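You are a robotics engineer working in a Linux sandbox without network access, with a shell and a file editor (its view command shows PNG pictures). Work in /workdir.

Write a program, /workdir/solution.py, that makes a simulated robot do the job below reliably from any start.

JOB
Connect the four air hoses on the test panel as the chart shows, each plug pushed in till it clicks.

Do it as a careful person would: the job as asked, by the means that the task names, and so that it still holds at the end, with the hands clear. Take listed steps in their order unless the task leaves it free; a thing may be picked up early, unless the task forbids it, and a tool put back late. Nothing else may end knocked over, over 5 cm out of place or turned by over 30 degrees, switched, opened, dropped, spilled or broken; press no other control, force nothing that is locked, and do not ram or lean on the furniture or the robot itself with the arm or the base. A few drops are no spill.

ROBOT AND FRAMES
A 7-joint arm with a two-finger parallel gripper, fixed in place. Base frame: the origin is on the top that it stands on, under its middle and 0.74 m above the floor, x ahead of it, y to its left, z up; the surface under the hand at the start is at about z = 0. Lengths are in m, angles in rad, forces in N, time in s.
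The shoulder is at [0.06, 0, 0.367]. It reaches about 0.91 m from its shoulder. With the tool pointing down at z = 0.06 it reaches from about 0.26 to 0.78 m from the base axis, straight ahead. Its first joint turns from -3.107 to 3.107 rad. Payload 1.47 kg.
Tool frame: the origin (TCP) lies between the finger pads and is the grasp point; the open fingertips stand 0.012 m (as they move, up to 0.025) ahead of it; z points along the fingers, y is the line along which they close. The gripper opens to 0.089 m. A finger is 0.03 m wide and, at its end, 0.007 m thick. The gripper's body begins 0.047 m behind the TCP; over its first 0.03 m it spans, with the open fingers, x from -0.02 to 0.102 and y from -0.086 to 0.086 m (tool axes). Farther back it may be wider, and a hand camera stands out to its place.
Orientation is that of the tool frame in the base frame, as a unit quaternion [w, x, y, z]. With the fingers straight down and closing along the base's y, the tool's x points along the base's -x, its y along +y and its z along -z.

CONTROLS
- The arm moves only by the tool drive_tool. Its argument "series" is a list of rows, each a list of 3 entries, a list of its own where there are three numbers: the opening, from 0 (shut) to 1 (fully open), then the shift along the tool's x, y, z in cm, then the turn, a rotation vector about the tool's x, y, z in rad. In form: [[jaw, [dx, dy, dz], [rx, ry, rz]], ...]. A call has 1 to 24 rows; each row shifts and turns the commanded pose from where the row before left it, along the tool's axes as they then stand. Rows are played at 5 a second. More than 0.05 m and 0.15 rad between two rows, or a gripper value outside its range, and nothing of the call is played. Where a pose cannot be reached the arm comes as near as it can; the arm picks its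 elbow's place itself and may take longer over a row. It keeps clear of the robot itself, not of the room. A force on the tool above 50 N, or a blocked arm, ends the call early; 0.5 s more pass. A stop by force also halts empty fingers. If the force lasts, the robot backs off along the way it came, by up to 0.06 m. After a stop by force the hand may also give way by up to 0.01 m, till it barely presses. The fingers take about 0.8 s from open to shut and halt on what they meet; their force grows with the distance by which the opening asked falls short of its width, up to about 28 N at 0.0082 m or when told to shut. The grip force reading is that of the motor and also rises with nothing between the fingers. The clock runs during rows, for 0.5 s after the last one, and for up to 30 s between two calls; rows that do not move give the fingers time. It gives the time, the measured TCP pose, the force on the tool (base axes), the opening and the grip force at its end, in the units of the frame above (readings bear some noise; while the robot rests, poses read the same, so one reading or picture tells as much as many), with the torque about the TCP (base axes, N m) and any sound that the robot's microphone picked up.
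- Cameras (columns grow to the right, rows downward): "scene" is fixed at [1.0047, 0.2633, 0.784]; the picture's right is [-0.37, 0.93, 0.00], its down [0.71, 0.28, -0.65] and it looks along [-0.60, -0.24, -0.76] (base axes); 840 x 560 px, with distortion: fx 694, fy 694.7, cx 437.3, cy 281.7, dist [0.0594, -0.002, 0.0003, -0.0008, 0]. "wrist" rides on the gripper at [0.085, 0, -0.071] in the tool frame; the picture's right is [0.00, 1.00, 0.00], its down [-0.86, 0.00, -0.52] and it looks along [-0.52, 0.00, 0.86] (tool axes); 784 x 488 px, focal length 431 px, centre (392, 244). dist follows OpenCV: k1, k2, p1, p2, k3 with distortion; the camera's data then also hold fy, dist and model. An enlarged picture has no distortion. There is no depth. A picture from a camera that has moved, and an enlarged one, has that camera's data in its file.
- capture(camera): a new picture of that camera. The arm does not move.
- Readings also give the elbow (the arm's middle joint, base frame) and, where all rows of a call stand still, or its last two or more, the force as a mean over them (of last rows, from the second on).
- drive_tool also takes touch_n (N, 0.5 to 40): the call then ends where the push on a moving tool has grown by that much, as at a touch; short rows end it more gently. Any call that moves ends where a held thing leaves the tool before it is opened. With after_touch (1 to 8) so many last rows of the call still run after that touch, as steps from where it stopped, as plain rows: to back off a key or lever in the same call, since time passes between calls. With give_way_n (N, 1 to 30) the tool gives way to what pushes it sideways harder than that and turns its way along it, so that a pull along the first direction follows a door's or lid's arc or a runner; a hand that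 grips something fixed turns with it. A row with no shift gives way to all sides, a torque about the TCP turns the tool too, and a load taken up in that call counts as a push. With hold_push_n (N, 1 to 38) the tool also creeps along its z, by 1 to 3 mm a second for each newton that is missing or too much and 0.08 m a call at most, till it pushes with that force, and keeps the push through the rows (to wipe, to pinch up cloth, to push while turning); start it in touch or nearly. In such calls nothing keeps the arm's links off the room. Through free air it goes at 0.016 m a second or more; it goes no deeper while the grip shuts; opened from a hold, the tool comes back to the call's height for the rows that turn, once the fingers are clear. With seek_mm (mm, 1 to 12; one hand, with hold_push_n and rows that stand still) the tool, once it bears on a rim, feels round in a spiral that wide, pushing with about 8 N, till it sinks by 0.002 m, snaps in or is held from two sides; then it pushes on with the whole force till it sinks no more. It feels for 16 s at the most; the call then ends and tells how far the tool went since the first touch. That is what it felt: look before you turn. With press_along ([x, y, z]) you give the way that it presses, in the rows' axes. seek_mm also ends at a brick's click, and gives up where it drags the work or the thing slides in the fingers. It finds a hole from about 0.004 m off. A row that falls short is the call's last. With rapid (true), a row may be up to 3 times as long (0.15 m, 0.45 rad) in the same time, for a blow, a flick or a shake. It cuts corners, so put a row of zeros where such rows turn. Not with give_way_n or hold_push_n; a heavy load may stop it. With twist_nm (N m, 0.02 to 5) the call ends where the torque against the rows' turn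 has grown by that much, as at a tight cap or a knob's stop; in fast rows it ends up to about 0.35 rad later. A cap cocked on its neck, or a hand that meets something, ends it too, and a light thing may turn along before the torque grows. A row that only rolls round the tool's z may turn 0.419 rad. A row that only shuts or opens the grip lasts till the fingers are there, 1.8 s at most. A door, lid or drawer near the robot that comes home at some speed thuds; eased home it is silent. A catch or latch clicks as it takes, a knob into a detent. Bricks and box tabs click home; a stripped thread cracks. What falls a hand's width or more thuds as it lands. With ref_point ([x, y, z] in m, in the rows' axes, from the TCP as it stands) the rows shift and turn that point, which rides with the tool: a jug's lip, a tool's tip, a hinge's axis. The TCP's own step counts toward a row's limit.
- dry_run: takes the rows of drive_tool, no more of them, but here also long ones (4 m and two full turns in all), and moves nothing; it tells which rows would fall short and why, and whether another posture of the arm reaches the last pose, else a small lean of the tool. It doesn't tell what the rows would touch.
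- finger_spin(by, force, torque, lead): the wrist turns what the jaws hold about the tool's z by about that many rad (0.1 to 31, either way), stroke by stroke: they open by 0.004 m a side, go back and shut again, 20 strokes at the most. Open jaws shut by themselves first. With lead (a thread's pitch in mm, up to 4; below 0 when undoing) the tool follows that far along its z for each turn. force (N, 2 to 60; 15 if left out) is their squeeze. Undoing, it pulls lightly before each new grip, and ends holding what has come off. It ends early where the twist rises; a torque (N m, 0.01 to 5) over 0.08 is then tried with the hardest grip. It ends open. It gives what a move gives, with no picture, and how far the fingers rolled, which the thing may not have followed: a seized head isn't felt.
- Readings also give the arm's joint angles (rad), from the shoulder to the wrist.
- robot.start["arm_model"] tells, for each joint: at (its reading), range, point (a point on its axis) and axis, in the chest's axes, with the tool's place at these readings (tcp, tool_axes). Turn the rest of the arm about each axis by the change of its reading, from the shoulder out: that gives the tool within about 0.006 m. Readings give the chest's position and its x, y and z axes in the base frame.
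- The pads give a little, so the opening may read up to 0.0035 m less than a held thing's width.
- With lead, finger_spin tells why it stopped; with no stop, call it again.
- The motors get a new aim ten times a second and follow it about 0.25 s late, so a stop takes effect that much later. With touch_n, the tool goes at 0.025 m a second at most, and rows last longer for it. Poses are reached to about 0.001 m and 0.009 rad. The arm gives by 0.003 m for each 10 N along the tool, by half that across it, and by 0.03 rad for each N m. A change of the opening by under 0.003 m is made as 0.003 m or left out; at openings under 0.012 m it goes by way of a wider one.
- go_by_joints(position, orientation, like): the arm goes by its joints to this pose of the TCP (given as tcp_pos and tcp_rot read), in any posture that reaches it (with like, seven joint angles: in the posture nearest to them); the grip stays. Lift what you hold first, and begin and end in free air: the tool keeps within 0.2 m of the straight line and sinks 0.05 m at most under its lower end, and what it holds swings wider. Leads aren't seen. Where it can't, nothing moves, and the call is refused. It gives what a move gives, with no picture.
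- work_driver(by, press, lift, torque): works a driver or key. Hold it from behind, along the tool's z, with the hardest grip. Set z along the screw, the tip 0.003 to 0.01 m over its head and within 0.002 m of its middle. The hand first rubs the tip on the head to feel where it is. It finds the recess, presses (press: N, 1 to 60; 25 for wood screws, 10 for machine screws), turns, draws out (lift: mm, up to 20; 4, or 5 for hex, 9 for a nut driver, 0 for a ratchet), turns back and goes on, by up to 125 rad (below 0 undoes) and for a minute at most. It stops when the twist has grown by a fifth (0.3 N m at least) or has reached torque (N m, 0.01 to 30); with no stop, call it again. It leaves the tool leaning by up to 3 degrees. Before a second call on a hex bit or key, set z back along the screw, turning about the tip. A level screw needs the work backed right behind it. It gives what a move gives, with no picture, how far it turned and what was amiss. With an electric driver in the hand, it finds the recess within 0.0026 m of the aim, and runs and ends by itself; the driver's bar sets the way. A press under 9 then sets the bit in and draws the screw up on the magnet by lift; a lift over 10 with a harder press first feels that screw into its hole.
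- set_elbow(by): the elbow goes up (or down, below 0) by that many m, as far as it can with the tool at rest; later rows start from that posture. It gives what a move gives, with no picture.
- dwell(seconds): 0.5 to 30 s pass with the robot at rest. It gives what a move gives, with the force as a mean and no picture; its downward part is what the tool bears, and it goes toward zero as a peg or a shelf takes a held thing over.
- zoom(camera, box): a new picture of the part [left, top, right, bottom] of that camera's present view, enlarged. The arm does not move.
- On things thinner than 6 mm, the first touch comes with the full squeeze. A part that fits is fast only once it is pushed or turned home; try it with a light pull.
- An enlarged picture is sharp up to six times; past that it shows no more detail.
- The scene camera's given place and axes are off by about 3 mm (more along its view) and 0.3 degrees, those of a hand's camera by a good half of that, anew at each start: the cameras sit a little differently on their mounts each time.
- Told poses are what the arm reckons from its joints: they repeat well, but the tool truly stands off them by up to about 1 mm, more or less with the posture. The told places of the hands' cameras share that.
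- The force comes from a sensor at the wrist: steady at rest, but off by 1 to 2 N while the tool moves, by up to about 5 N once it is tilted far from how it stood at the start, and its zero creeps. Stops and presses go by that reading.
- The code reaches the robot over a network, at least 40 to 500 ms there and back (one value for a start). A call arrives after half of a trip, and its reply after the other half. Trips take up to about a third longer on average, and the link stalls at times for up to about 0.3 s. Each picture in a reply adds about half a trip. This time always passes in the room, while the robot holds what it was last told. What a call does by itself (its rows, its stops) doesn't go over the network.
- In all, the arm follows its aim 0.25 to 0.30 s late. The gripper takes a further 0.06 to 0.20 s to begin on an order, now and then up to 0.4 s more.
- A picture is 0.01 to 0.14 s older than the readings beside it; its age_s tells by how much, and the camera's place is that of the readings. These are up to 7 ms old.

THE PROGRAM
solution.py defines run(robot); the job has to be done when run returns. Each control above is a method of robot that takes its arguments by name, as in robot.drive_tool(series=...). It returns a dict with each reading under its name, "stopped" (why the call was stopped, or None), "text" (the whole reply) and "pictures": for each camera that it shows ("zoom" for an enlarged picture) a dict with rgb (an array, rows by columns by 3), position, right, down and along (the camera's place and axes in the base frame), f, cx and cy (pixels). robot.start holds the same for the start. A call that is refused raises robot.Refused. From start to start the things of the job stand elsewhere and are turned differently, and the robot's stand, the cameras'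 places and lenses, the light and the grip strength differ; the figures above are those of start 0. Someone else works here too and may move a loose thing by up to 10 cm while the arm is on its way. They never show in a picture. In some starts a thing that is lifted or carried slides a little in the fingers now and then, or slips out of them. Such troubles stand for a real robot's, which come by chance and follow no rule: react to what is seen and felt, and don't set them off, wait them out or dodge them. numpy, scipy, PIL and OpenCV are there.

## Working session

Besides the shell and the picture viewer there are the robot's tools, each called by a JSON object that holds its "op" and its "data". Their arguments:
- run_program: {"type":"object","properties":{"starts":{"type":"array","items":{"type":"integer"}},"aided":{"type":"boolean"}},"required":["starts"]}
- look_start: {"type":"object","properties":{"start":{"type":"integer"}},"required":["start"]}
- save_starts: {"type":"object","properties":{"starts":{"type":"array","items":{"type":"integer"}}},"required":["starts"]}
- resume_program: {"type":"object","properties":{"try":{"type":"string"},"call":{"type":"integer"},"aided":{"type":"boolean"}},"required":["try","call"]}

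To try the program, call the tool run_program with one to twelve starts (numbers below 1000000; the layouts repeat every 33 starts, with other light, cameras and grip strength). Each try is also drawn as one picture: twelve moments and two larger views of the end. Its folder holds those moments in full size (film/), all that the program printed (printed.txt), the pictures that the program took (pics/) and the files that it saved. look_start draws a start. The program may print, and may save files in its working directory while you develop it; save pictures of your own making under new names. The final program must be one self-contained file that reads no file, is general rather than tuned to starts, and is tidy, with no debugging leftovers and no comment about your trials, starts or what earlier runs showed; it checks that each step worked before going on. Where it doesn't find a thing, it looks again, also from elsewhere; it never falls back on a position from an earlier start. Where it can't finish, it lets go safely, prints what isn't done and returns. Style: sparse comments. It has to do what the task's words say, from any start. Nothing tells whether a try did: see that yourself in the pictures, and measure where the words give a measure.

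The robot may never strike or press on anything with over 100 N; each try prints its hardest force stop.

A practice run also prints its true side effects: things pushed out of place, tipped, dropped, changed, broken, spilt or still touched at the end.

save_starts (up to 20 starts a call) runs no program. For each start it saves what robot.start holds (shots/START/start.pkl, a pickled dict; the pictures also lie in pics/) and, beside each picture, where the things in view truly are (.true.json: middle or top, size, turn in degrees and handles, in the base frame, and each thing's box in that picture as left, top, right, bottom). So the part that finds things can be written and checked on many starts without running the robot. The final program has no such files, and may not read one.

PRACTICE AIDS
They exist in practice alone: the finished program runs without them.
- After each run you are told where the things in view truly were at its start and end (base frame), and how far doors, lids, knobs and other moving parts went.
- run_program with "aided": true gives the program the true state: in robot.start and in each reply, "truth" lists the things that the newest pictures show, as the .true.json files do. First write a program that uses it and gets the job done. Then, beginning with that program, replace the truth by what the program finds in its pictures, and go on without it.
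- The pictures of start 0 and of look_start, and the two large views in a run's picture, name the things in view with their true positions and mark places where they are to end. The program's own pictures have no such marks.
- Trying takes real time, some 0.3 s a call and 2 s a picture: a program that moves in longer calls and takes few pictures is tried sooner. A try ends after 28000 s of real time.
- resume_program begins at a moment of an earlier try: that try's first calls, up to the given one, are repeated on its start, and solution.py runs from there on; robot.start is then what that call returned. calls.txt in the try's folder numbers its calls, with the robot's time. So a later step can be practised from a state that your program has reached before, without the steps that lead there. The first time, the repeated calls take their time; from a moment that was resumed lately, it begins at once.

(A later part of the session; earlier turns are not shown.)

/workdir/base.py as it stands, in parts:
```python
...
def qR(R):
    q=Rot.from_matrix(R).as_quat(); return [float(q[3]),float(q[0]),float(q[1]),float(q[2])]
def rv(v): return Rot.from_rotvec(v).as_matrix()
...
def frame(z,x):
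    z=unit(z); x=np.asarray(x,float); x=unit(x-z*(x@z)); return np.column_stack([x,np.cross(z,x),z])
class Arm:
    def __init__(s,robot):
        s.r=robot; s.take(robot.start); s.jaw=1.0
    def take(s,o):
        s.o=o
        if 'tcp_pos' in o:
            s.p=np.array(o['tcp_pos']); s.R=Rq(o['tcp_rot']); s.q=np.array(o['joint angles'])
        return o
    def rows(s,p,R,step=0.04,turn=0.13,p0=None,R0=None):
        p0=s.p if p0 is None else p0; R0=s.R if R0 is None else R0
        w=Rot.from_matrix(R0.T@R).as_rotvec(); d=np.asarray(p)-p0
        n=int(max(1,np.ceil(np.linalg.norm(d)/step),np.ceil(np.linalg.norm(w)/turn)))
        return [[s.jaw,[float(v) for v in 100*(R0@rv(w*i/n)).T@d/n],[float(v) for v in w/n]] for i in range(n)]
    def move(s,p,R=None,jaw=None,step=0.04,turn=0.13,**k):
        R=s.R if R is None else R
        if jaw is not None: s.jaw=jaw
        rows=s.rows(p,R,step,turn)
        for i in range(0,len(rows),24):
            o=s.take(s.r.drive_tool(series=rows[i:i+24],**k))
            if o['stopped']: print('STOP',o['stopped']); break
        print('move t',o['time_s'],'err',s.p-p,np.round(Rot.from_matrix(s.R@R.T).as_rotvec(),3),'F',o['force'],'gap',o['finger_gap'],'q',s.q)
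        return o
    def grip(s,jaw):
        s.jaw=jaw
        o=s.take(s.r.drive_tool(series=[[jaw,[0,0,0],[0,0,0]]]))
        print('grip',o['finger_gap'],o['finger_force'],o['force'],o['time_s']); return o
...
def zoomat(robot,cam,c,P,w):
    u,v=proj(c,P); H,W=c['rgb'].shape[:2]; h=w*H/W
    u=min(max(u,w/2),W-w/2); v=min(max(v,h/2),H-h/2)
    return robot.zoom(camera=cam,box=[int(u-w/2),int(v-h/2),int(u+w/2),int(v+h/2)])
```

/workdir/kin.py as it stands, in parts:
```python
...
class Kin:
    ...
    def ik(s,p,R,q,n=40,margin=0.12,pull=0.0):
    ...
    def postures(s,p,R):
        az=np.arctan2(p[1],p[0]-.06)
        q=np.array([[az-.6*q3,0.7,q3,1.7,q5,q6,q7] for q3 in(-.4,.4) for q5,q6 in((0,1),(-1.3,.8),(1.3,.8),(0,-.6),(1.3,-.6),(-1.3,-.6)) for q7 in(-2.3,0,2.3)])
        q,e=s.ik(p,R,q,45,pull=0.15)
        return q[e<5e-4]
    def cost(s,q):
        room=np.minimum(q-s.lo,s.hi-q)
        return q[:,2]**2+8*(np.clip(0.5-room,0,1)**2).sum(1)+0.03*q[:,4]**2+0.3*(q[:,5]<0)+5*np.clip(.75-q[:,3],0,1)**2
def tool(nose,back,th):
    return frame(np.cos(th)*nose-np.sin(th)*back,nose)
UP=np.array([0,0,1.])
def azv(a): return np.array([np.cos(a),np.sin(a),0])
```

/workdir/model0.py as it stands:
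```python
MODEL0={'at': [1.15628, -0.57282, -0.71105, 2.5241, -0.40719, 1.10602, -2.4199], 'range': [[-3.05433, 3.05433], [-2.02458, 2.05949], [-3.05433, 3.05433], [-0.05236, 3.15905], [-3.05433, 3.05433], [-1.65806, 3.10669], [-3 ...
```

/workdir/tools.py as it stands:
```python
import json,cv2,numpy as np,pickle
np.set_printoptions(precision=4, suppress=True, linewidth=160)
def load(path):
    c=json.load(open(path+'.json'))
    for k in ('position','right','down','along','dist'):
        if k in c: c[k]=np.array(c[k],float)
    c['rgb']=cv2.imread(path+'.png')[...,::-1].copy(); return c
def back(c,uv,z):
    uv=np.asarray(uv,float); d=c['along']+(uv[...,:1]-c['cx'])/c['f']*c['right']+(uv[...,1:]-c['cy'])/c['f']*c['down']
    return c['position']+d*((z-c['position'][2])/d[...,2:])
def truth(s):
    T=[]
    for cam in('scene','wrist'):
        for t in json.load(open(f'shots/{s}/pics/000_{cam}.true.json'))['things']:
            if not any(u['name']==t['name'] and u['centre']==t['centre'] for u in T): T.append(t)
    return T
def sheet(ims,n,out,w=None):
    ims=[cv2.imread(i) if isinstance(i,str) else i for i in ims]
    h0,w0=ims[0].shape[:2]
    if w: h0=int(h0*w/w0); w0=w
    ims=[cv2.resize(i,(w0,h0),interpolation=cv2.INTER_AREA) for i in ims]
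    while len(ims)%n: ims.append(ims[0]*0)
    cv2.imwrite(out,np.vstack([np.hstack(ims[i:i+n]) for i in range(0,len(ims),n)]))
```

```bash
cd /workdir; grep -v "^\[\"joints\|^chest\|^elbow\|^joint\|^tcp" runs/004_start0/printed.txt | cut -c1-260 | head -50; python3 -c "
from tools import *; import glob
f=sorted(glob.glob('runs/004_start0/pics/*.png'))[2:]; print(f); sheet(f,3,'tmp/a.png',640)"
```

```text
{'name': 'red hose plug', 'centre': [0.698, 0.005, 0.016], 'size': [0.015, 0.015, 0.04], 'yaw': -89.0, 'tilt': 90, 'foot_top_z': [0.006, 0.025]}
goj 3.5 [-0.0172  0.7592  0.0233  2.168  -0.0045 -0.6229 -0.0201] [-0.014  0.757  0.023  2.168  0.005 -0.62  -0.026] [ 0.0003 -0.0003  0.0003] None [0.0, 0.4, -1.0]
grip 0.0316 0.1 [-0.2, 0.6, -0.9] 5.0
move t 6.4 err [-0.0003 -0.0001 -0.0004] [ 0.005  0.002 -0.004] F [0.3, 0.5, 0.0] gap 0.0316 q [-0.021  0.979  0.026  2.049 -0.007 -0.724 -0.023]
STOP stopped in row 1: the force on the tool changed by as much as was asked; the commanded pose now lies on the row's line, as far along as the tool got
move t 7.7 err [-0.0005  0.0002  0.0105] [ 0.005 -0.001  0.007] F [-0.3, 0.5, 0.5] gap 0.0316 q [-0.028  1.009  0.028  2.03  -0.021 -0.735 -0.023]
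time_s: 7.7
force: [-0.3, 0.5, 0.5]
moment: [0.03, 0.02, 0.03]
finger_gap: 0.0316
finger_force: 0.1
stopped in row 1: the force on the tool changed by as much as was asked; the commanded pose now lies on the row's line, as far along as the tool got
touch dz [-0.0005  0.0002  0.0005]
move t 8.6 err [ 0.0003 -0.0004  0.0001] [-0.004 -0.001 -0.004] F [0.2, 0.4, -0.5] gap 0.0316 q [-0.012  1.005  0.021  2.033  0.003 -0.737 -0.028]
grip 0.0136 27.8 [0.1, 0.4, -0.2] 10.0
grip at [-0.0121  0.0003  0.0208]
move t 11.7 err [-0.0009 -0.0002 -0.0007] [-0.004 -0.001 -0.004] F [0.2, 0.2, -0.6] gap 0.0136 q [-0.012  0.721  0.023  2.187  0.007 -0.607 -0.026]
move t 15.8 err [ 0.0012 -0.001   0.    ] [0.003 0.004 0.008] F [0.0, 1.2, 0.0] gap 0.0136 q [ 0.463  0.583 -0.389  2.101 -0.915  0.675 -0.836]
move t 16.8 err [0.0002 0.0005 0.    ] [ 0.003  0.    -0.005] F [-0.4, 0.4, -0.1] gap 0.0136 q [ 0.457  0.656 -0.384  2.075 -0.92   0.646 -0.787]
move t 18.0 err [-0.0005 -0.0002 -0.0001] [-0.004 -0.004 -0.003] F [-0.1, 0.6, -0.1] gap 0.0136 q [ 0.464  0.668 -0.389  2.075 -0.93   0.642 -0.768]
move t 18.9 err [ 0.0007 -0.0006  0.0019] [-0.    -0.002 -0.002] F [-0.4, -0.8, 3.9] gap 0.0136 q [ 0.459  0.672 -0.387  2.073 -0.93   0.635 -0.773]
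move t 19.8 err [ 0.0004 -0.0003  0.0022] [-0.006 -0.     0.004] F [0.6, -1.3, 7.2] gap 0.0136 q [ 0.463  0.682 -0.389  2.068 -0.937  0.637 -0.766]
move t 20.6 err [ 0.0011 -0.0005  0.0038] [-0.006  0.    -0.002] F [-2.9, -0.2, 16.6] gap 0.0136 q [ 0.461  0.688 -0.386  2.063 -0.93   0.637 -0.766]
move t 21.6 err [ 0.0008 -0.0005  0.0055] [-0.003 -0.002 -0.001] F [-5.9, -0.7, 28.6] gap 0.0136 q [ 0.459  0.689 -0.387  2.065 -0.934  0.63  -0.761]
STOP stopped in row 1: the force on the tool passed its limit at 51 N (the readings are from after the stop); the commanded pose is now the measured one
move t 22.8 err [ 0.0007 -0.0005  0.0086] [-0.003 -0.002 -0.001] F [0.0, -0.1, 1.2] gap 0.0136 q [ 0.459  0.688 -0.386  2.066 -0.937  0.63  -0.757]
['chest axes: [[1.0, 0.0, 0.0], [0.0, 1.0, 0.0], [0.0, 0.0, 1.0]]', 'stops so far: 1, the hardest at 51 N', 'stopped in row 1: the force on the tool passed its limit at 51 N (the readings are from after the stop); the commanded pose is now the measured one'] [
move t 23.6 err [ 0.0009 -0.0004  0.0115] [-0.007 -0.004 -0.009] F [-8.6, 0.8, 27.9] gap 0.0136 q [ 0.457  0.693 -0.382  2.059 -0.93   0.641 -0.757]
['chest position: [-0.0004, 0.0, 0.3671]', 'chest axes: [[1.0, 0.0, 0.0005], [0.0, 1.0, -0.0001], [-0.0005, 0.0001, 1.0]]', 'stops so far: 1, the hardest at 51 N'] [-0.24, 0.21, -0.01]
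time_s: 23.6
force: [-8.6, 0.8, 27.9]
moment: [-0.24, 0.21, -0.01]
finger_gap: 0.0136
finger_force: 27.9
stops so far: 1, the hardest at 51 N
grip 0.0264 0.1 [0.0, 0.0, 0.6] 25.5
move t 26.9 err [-0.0012 -0.0004 -0.0112] [0.011 0.005 0.006] F [-0.1, 0.3, 0.3] gap 0.0264 q [ 0.539  0.497 -0.305  2.107 -0.833  0.824 -0.826]
[{'name': 'red air hose', 'centre': [0.422, -0.085, 0.067], 'corners': [[0.268, -0.001, 0.016], [0.268, -0.001, 0.016], [0.549, -0.099, 0.121], [0.566, -0.088, 0.081]], 'top_z': 0.127}, {'name': 'red hose plug', 'centre': [0.566, -0.089, 0.055], 'size': [0.015
['runs/004_start0/pics/003_wrist.png', 'runs/004_start0/pics/008_zoom.png', 'runs/004_start0/pics/010_wrist.png', 'runs/004_start0/pics/011_zoom.png', 'runs/004_start0/pics/016_scene.png', 'runs/004_start0/pics/018_wrist.png', 'runs/004_start0/pics/019_zoom.png', 'runs/004_start0/pics/028_zoom.png', 'runs/004_start0/pics/029_wrist.png', 'runs/004_start0/pics/033_scene.png']
```

View /workdir/tmp/a.png

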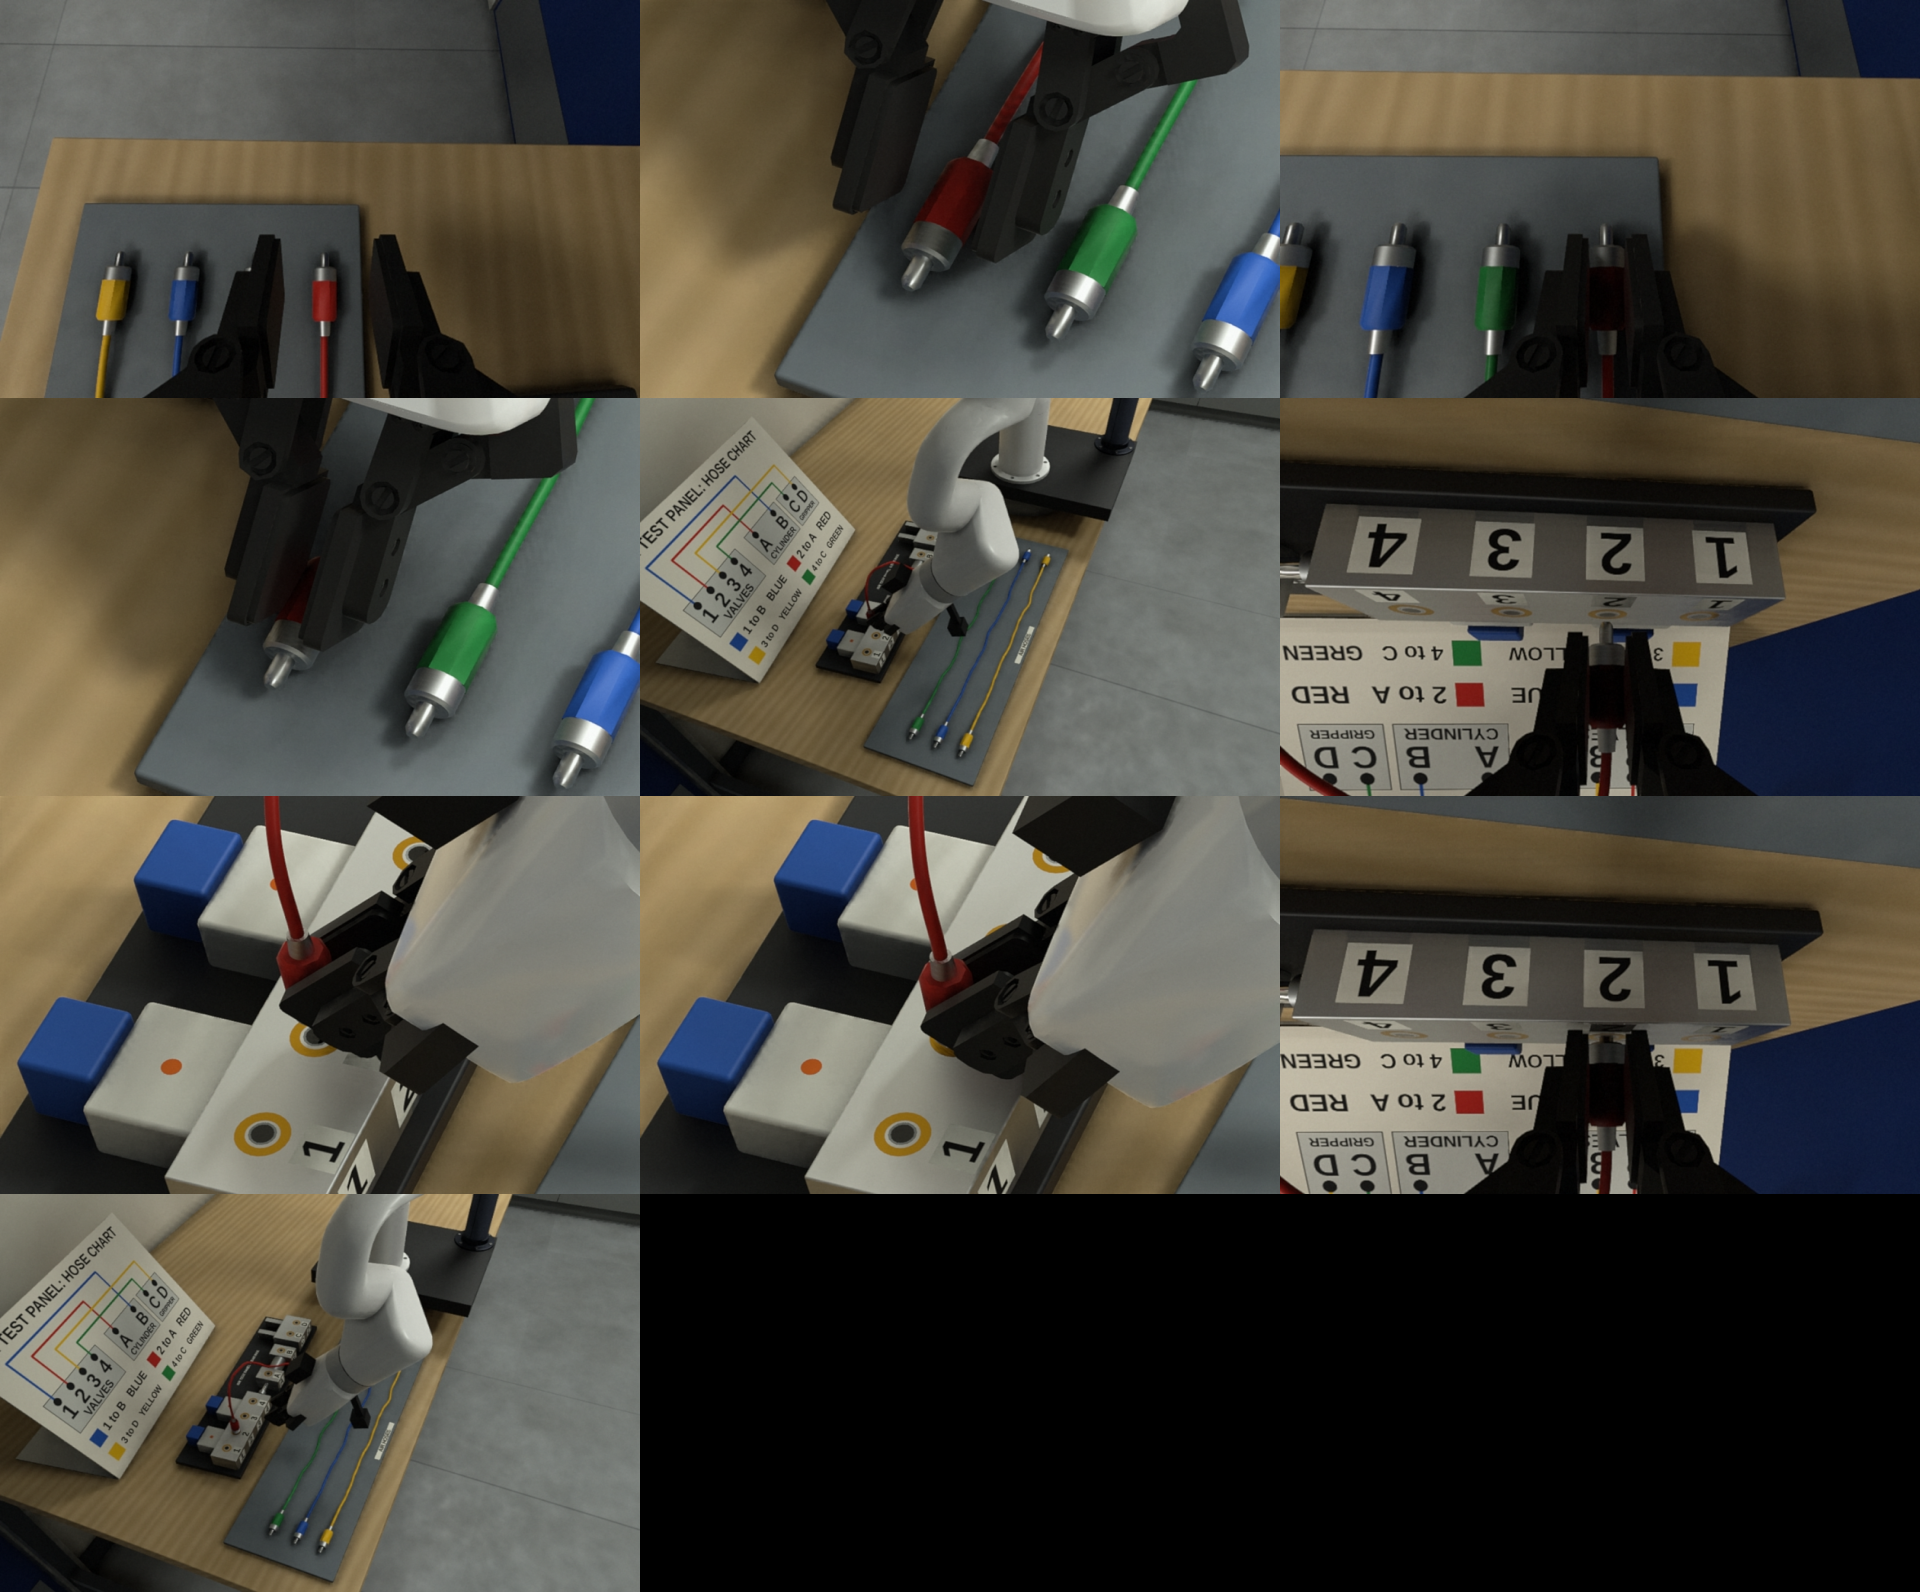

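```bash
cd /workdir; grep -i -c "click\|sound" runs/004_start0/printed.txt; python3 -c "
from tools import *
c=load('shots/0/pics/000_scene')
for z in (0.1,):
  for uv in [(410,107),(617,158),(652,62),(498,103),(622,68)]: print(z,uv,back(c,uv,z))
"
python3 - <<'EOF'
s=open('/workdir/base.py').read()
s=s.replace("s.r=robot; s.take(robot.start); s.jaw=1.0","s.r=robot; s.take(robot.start); s.jaw=1.0; s.cp,s.cR=s.p,s.R")
s=s.replace("p0=s.p if p0 is None else p0; R0=s.R if R0 is None else R0","p0=s.cp if p0 is None else p0; R0=s.cR if R0 is None else R0")
s=s.replace("R=s.R if R is None else R","R=s.cR if R is None else R")
s=s.replace("        print('move t'","        s.cp,s.cR=(s.p,s.R) if o['stopped'] else (np.array(p),R)\n        print('move t'")
s=s.replace("print('STOP',o['stopped'])","print('STOP',o['stopped'][:60])")
open('/workdir/base.py','w').write(s)
EOF
cat > exp3.py <<'EOF'
SKIP=('time_s','tcp_','joint','elbow','chest','finger','moment')
def brief(o): return [l for l in o['text'].split('\n') if not l.startswith(SKIP)]
def run(robot):
    a=Arm(robot); k=Kin(MODEL0,np.array([0,0,.367]))
    sc=robot.start['pictures']['scene']
    def goj(p,R,q=None):
        if q is None:
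            Q=k.postures(p,R); q=Q[np.argmin(k.cost(Q)+.02*((Q-a.q)**2).sum(1))]
        o=a.take(robot.go_by_joints(position=list(p),orientation=qR(R),like=list(q))); a.cp,a.cR=np.array(p),R
        print('goj',o['time_s'],q,a.p-p,o['stopped'],o['force']); return o
    def track(q,p0,R0,p1,R1):
        w=Rot.from_matrix(R0.T@R1).as_rotvec(); Q=q[None]
        for t in np.linspace(0,1,16)[1:]: Q,e=k.ik(p0+t*(p1-p0),R0@rv(w*t),Q,12,pull=0.05)
        return Q[0],e[0]
    th=np.radians(42); G=np.array([-.0115,0,.0203])
    T=robot.start['truth']; pn=[t for t in T if t['name']=='air test panel'][0]; py=np.radians(pn['yaw']); pc=np.array(pn['centre']); pc[2]=.042
    S=dict(zip('1234ABCD',[-.1755,-.1379,-.1002,-.0625,.0136,.0824,.1356,.1733]))
    ports={n:pc+s*azv(py)-.0275*azv(py+np.pi/2) for n,s in S.items()}
    for col,pp in(('red','A2'),('green','4C'),('blue','B1'),('yellow','3D')):
      for n in pp:
        goj(np.array([.45,.25,.25]),frame([0,0,-1],[1,0,0]))
        T=robot.capture(camera='scene')['truth']
        pl=sorted([t for t in T if t['name']==col+' hose plug' and t['tilt']>45],key=lambda t:-t['centre'][0]); t=pl[0 if n in '1234' else -1]
        print('====',col,n,t)
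        nose=azv(np.radians(t['yaw']+90)); nose*=np.sign(nose[0])*(1 if n in '1234' else -1)
        c=np.array(t['centre'])-0.013*nose
        R=tool(nose,UP,th); p=c-R@G
        R2=tool(-UP,azv(py+np.radians(270+(12 if n=='1' else 0))),th); port=ports[n]; p2=port+[0,0,.033+.03]-R2@G
        Q=k.postures(p2,R2); q2=Q[np.argmin(k.cost(Q))]; q,e=track(q2,p2,R2,p+[0,0,.08],R); print(q2,q,e)
        goj(p+[0,0,.08],R,q)
        a.grip(0.36)
        a.move(p+[0,0,.008],R)
        o=a.move(p-[0,0,.012],R,touch_n=3)
        a.move(a.p+[0,0,.001],R)
        a.grip(0); g=R.T@(c-a.p); print('grip at',g)
        a.move(a.cp+[0,0,.09],R)
        a.move(port+[0,0,.033+.03]-R2@g,R2)
        a.move(port+[0,0,.033+.004]-R2@g,R2); z0=a.p[2]-.004
        robot.capture(camera='wrist')
        o=a.move(a.cp-[0,0,.016],R2,touch_n=4); print('depth',z0-a.p[2],brief(o))
        o=a.take(robot.drive_tool(series=[[0,[0,0,0],[0,0,0]]]*5,hold_push_n=28,seek_mm=6,press_along=list(R2.T@-UP))); print('depth',z0-a.p[2],o['time_s'],brief(o),[x for x in o if x not in robot.start])
        a.cp,a.cR=a.p,a.R
        a.grip(0.27)
        a.move(a.p-R2[:,2]*0.1,R2)
    goj(np.array([.45,.25,.25]),frame([0,0,-1],[1,0,0]))
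    zoomat(robot,'scene',sc,pc+[0,0,.04],420)
EOF
cat base.py model0.py kin.py exp3.py > solution.py
```

```text
0
0.1 (410, 107) [ 0.1358 -0.1312  0.1   ]
0.1 (617, 158) [0.1379 0.2118 0.1   ]
0.1 (652, 62) [-0.1434  0.213   0.1   ]
0.1 (498, 103) [ 0.0719 -0.0006  0.1   ]
0.1 (622, 68) [-0.1052  0.1678  0.1   ]
```

{"op": "run_program", "data": {"starts": [0], "aided": true}}

```text
start 0: the program ran to its end; ended at 226 s after 130 calls; force stops 0; side effects: none; picture: runs/005_start0/film.png
truly, at the start (base frame, m): blue air hose middle [0.469, 0.085, 0.012]; blue hose plug middle [0.697, 0.087, 0.016], turned -89.0 degrees; blue hose plug middle [0.242, 0.082, 0.016], turned -89.0 degrees; red air hose middle [0.47, 0.003, 0.012]; red hose plug middle [0.698, 0.005, 0.016], turned -89.0 degrees; red hose plug middle [0.242, 0.0, 0.016], turned -89.0 degrees; yellow air hose middle [0.469, 0.126, 0.012]; yellow hose plug middle [0.697, 0.128, 0.016], turned -89.0 degrees; yellow hose plug middle [0.241, 0.123, 0.016], turned -89.0 degrees; green air hose middle [0.47, 0.044, 0.012]; green hose plug middle [0.698, 0.046, 0.016], turned -89.0 degrees; green hose plug middle [0.242, 0.041, 0.016], turned -89.0 degrees; hose board middle [0.469, 0.07, 0.005], turned -179.0 degrees; air test panel middle [0.431, -0.127, 0.021], turned -175.0 degrees
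truly, at the end (base frame, m): blue air hose middle [0.494, -0.089, 0.072]; blue hose plug middle [0.604, -0.086, 0.053], turned -5.0 degrees; blue hose plug middle [0.345, -0.108, 0.053], turned 118.0 degrees; red air hose middle [0.496, -0.11, 0.17]; red hose plug middle [0.567, -0.089, 0.052], turned -19.0 degrees; red hose plug middle [0.415, -0.102, 0.053], turned 118.0 degrees; yellow air hose middle [0.358, -0.078, 0.05]; yellow hose plug middle [0.542, -0.087, 0.049], turned -112.0 degrees; yellow hose plug middle [0.254, -0.115, 0.053], turned 74.0 degrees; green air hose middle [0.388, -0.112, 0.167]; green hose plug middle [0.491, -0.095, 0.053], turned -64.0 degrees; green hose plug middle [0.291, -0.112, 0.053], turned 118.0 degrees; hose board middle [0.469, 0.07, 0.005], turned -179.0 degrees; air test panel middle [0.431, -0.127, 0.021], turned -175.0 degrees
 'foot_top_z': [0.006, 0.025]}
[ 1.3299  0.6802 -0.6963  2.6977  2.6139 -0.3689  2.6814] [-1.3855  1.1516  1.2345  2.5823  2.5301 -0.5272  1.7682] 2.4692748486719375e-16
goj 203.3 [-1.3855  1.1516  1.2345  2.5823  2.5301 -0.5272  1.7682] [-0.0006 -0.      0.0005] None [0.7, 0.1, -0.5]
grip 0.0324 0.0 [0.2, 0.5, -0.1] 204.3
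move t 205.3 err [ 0.0002 -0.0005 -0.0004] [ 0.005  0.003 -0.003] F [0.4, 0.5, -0.9] gap 0.0324 q [-1.253  1.262  0.983  2.478  2.403 -0.429  1.702]
STOP stopped in row 1: the force on the tool changed by as much a
move t 206.7 err [ 0.0006 -0.001   0.0104] [ 0.003  0.001 -0.005] F [0.6, -0.5, 0.8] gap 0.0324 q [-1.237  1.274  0.956  2.464  2.388 -0.417  1.696]
move t 207.6 err [-0.0008  0.0014  0.    ] [0.002 0.001 0.006] F [0.1, 0.6, -0.6] gap 0.0324 q [-1.232  1.274  0.962  2.464  2.388 -0.421  1.698]
grip 0.0136 28.5 [0.0, 0.5, -0.6] 208.8
grip at [-0.0113  0.0002  0.0196]
move t 210.0 err [-0.0005  0.0006  0.0003] [-0.004 -0.003  0.004] F [0.2, 0.3, -1.3] gap 0.0136 q [-1.395  1.117  1.255  2.585  2.592 -0.534  1.726]
move t 213.5 err [0.0014 0.0017 0.0001] [-0.003 -0.001  0.004] F [-0.5, 0.9, -0.1] gap 0.0136 q [ 1.162  0.595 -0.469  2.752  2.297 -0.442  3.056]
move t 214.3 err [0.0006 0.0013 0.001 ] [-0.004 -0.     0.004] F [-0.4, 0.3, -0.1] gap 0.0136 q [ 1.197  0.731 -0.466  2.71   2.334 -0.347  3.081]
STOP stopped in row 1: the force on the tool changed by as much a
move t 215.8 err [-0.001  -0.0002  0.0104] [-0.009  0.008 -0.001] F [-3.8, 0.2, 1.8] gap 0.0136 q [ 1.196  0.771 -0.463  2.695  2.36  -0.332  3.065]
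depth 0.002599999999999991 ['force: [-3.8, 0.2, 1.8]', "stopped in row 1: the force on the tool changed by as much as was asked; the commanded pose now lies on the row's line, as far along as the tool got"]
depth 0.012699999999999989 219.4 ['force: [0.0, -0.4, 1.1]', 'mean force: [-2.06, 1.69, 12.06]', 'the tool went since the first touch: [-0.0015, 0.0016, -0.0087]', 'heard: snap', 'stopped in row 5: it sank and bears again, or is held from two sides; the commanded pose is now the measured one'] ['mean force', "joints allow a turn about the tool's z of", 'the tool went since the first touch', 'heard', 'stopped in row 5']
grip 0.0232 0.1 [0.3, 0.3, 1.1] 220.4
move t 221.6 err [-0.0005  0.0003  0.0001] [-0.004 -0.004  0.002] F [0.0, 0.1, -0.3] gap 0.0236 q [ 1.321  0.471 -0.501  2.641  2.623 -0.665  2.8  ]
goj 225.4 [ 0.5964  0.0738 -0.0267  2.1881  0.0026  0.8799  0.5679] [ 0.0004 -0.0004 -0.0001] None [0.1, 0.2, -0.5]
```

```bash
cd /workdir; grep  "^====\|^depth\|^grip at" runs/005_start0/printed.txt | cut -c1-330 | sed "s/'stopped in row.*//; s/'name.*'centre'//"; python3 -c "
from tools import *; import glob
f=sorted(glob.glob('runs/005_start0/pics/*_scene.png'))[2:]+sorted(glob.glob('runs/005_start0/pics/*_zoom.png'))
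ims=[cv2.imread(x) for x in f]; ims=[i[100:540,150:620] if 'scene' in x else i for i,x in zip(ims,f)]
sheet(ims,4,'tmp/a.png')"
```

```text
==== red A {: [0.242, 0.0, 0.016], 'size': [0.015, 0.015, 0.04], 'yaw': -89.0, 'tilt': 90, 'foot_top_z': [0.006, 0.025]}
grip at [-0.0109 -0.0001  0.0198]
depth 0.0016999999999999932 ['force: [-0.6, 0.0, 0.7]', "stopped in row 1: the force on the tool changed by as much as was asked; the commanded pose now lies on the row's line, as far along as the tool got"]
depth 0.0126 26.6 ['force: [-1.4, 0.1, 1.6]', 'mean force: [-1.62, -0.08, 11.16]', 'the tool went since the first touch: [0.0003, 0.0022, -0.0089]', 'heard: snap', 
==== red 2 {: [0.708, 0.025, 0.016], 'size': [0.015, 0.015, 0.04], 'yaw': -61.0, 'tilt': 90, 'foot_top_z': [0.006, 0.025]}
grip at [-0.0112  0.0002  0.0202]
depth -0.0038000000000000117 ['force: [1.2, -0.9, 1.0]', "stopped in row 1: the force on the tool changed by as much as was asked; the commanded pose now lies on the row's line, as far along as the tool got"]
depth 0.010699999999999987 51.4 ['force: [0.9, -0.9, 0.9]', 'mean force: [-0.61, 0.31, 14.68]', 'the tool went since the first touch: [0.0011, -0.0005, -0.0134]', 'heard: snap', 
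==== green 4 {: [0.697, 0.052, 0.016], 'size': [0.015, 0.015, 0.04], 'yaw': -87.0, 'tilt': 90, 'foot_top_z': [0.006, 0.025]}
grip at [-0.0112  0.0001  0.0201]
depth 0.0012000000000000066 ['force: [-0.6, 0.1, 0.8]', "stopped in row 1: the force on the tool changed by as much as was asked; the commanded pose now lies on the row's line, as far along as the tool got"]
depth 0.012899999999999995 78.0 ['force: [-0.4, -0.5, 1.0]', 'mean force: [-1.64, 0.06, 12.27]', 'the tool went since the first touch: [0.0007, 0.0017, -0.0107]', 'heard: snap', 
==== green C {: [0.229, 0.065, 0.016], 'size': [0.015, 0.015, 0.04], 'yaw': -148.0, 'tilt': 90, 'foot_top_z': [0.006, 0.025]}
grip at [-0.0111  0.0001  0.0196]
depth 0.0012999999999999956 ['force: [-1.0, 0.4, 0.6]', "stopped in row 1: the force on the tool changed by as much as was asked; the commanded pose now lies on the row's line, as far along as the tool got"]
depth 0.0121 103.2 ['force: [-0.8, 0.1, 1.0]', 'mean force: [-1.71, 1.03, 11.58]', 'the tool went since the first touch: [-0.0009, 0.0018, -0.0091]', 'heard: snap', 
==== blue B {: [0.242, 0.082, 0.016], 'size': [0.015, 0.015, 0.04], 'yaw': -89.0, 'tilt': 90, 'foot_top_z': [0.006, 0.025]}
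grip at [-0.0112  0.0002  0.0201]
depth 0.0007999999999999952 ['force: [-0.5, 0.2, 2.0]', "stopped in row 1: the force on the tool changed by as much as was asked; the commanded pose now lies on the row's line, as far along as the tool got"]
depth 0.011999999999999997 129.3 ['force: [-1.2, -1.0, 2.0]', 'mean force: [-1.83, 0.27, 11.37]', 'the tool went since the first touch: [-0.0003, 0.0007, -0.0101]', 'heard: snap', 
==== blue 1 {: [0.656, 0.08, 0.016], 'size': [0.015, 0.015, 0.04], 'yaw': -53.0, 'tilt': 90, 'foot_top_z': [0.006, 0.025]}
grip at [-0.0115  0.0003  0.0203]
depth 0.00019999999999999185 ['force: [0.3, 0.3, 0.7]', "stopped in row 1: the force on the tool changed by as much as was asked; the commanded pose now lies on the row's line, as far along as the tool got"]
depth 0.012899999999999995 155.1 ['force: [0.4, 0.4, 1.1]', 'mean force: [-2.03, 1.01, 11.37]', 'the tool went since the first touch: [0.0009, -0.0012, -0.0125]', 'heard: snap', 
==== yellow 3 {: [0.697, 0.128, 0.016], 'size': [0.015, 0.015, 0.04], 'yaw': -90.0, 'tilt': 90, 'foot_top_z': [0.006, 0.025]}
grip at [-0.0111 -0.0002  0.0204]
depth 0.0015000000000000013 ['force: [-0.6, -0.5, 1.4]', "stopped in row 1: the force on the tool changed by as much as was asked; the commanded pose now lies on the row's line, as far along as the tool got"]
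depth 0.006999999999999992 193.5 ['force: [-5.7, -3.2, 9.8]', 'mean force: [0.53, -0.43, 7.58]', 'the tool went since the first touch: [-0.0019, 0.0065, -0.0039]'] ['mean force', "joints allow a turn about the tool's z of", 'the tool went since the first touch']
==== yellow D {: [0.246, 0.151, 0.016], 'size': [0.015, 0.015, 0.04], 'yaw': 10.0, 'tilt': 90, 'foot_top_z': [0.006, 0.025]}
grip at [-0.0113  0.0002  0.0196]
depth 0.002599999999999991 ['force: [-3.8, 0.2, 1.8]', "stopped in row 1: the force on the tool changed by as much as was asked; the commanded pose now lies on the row's line, as far along as the tool got"]
depth 0.012699999999999989 219.4 ['force: [0.0, -0.4, 1.1]', 'mean force: [-2.06, 1.69, 12.06]', 'the tool went since the first touch: [-0.0015, 0.0016, -0.0087]', 'heard: snap', 
```

View /workdir/tmp/a.png

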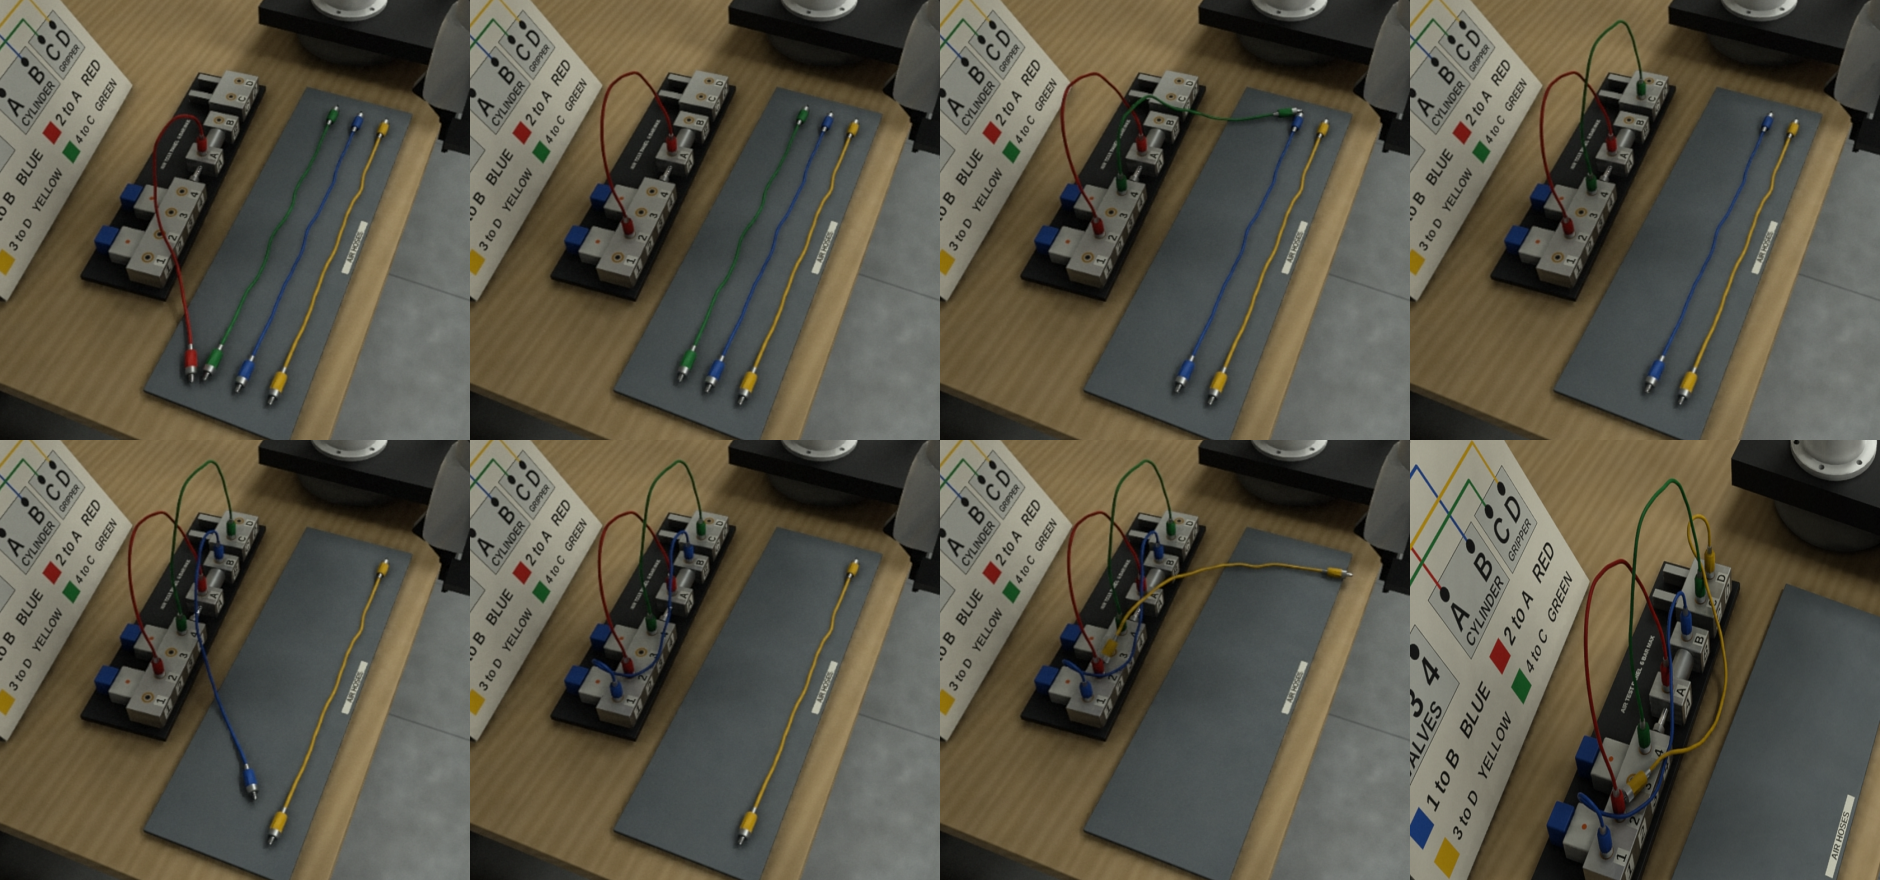

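```bash
cd /workdir; python3 -c "
from tools import *; import glob
f=sorted(glob.glob('runs/005_start0/pics/*_wrist.png'))[1:]; print(f)
ims=[(255*(cv2.imread(x)/255)**0.7).astype('uint8') for x in f[4:]]
sheet(ims,2,'tmp/a.png')"
```

```text
['runs/005_start0/pics/014_wrist.png', 'runs/005_start0/pics/034_wrist.png', 'runs/005_start0/pics/053_wrist.png', 'runs/005_start0/pics/072_wrist.png', 'runs/005_start0/pics/091_wrist.png', 'runs/005_start0/pics/109_wrist.png', 'runs/005_start0/pics/127_wrist.png', 'runs/005_start0/pics/145_wrist.png']
```

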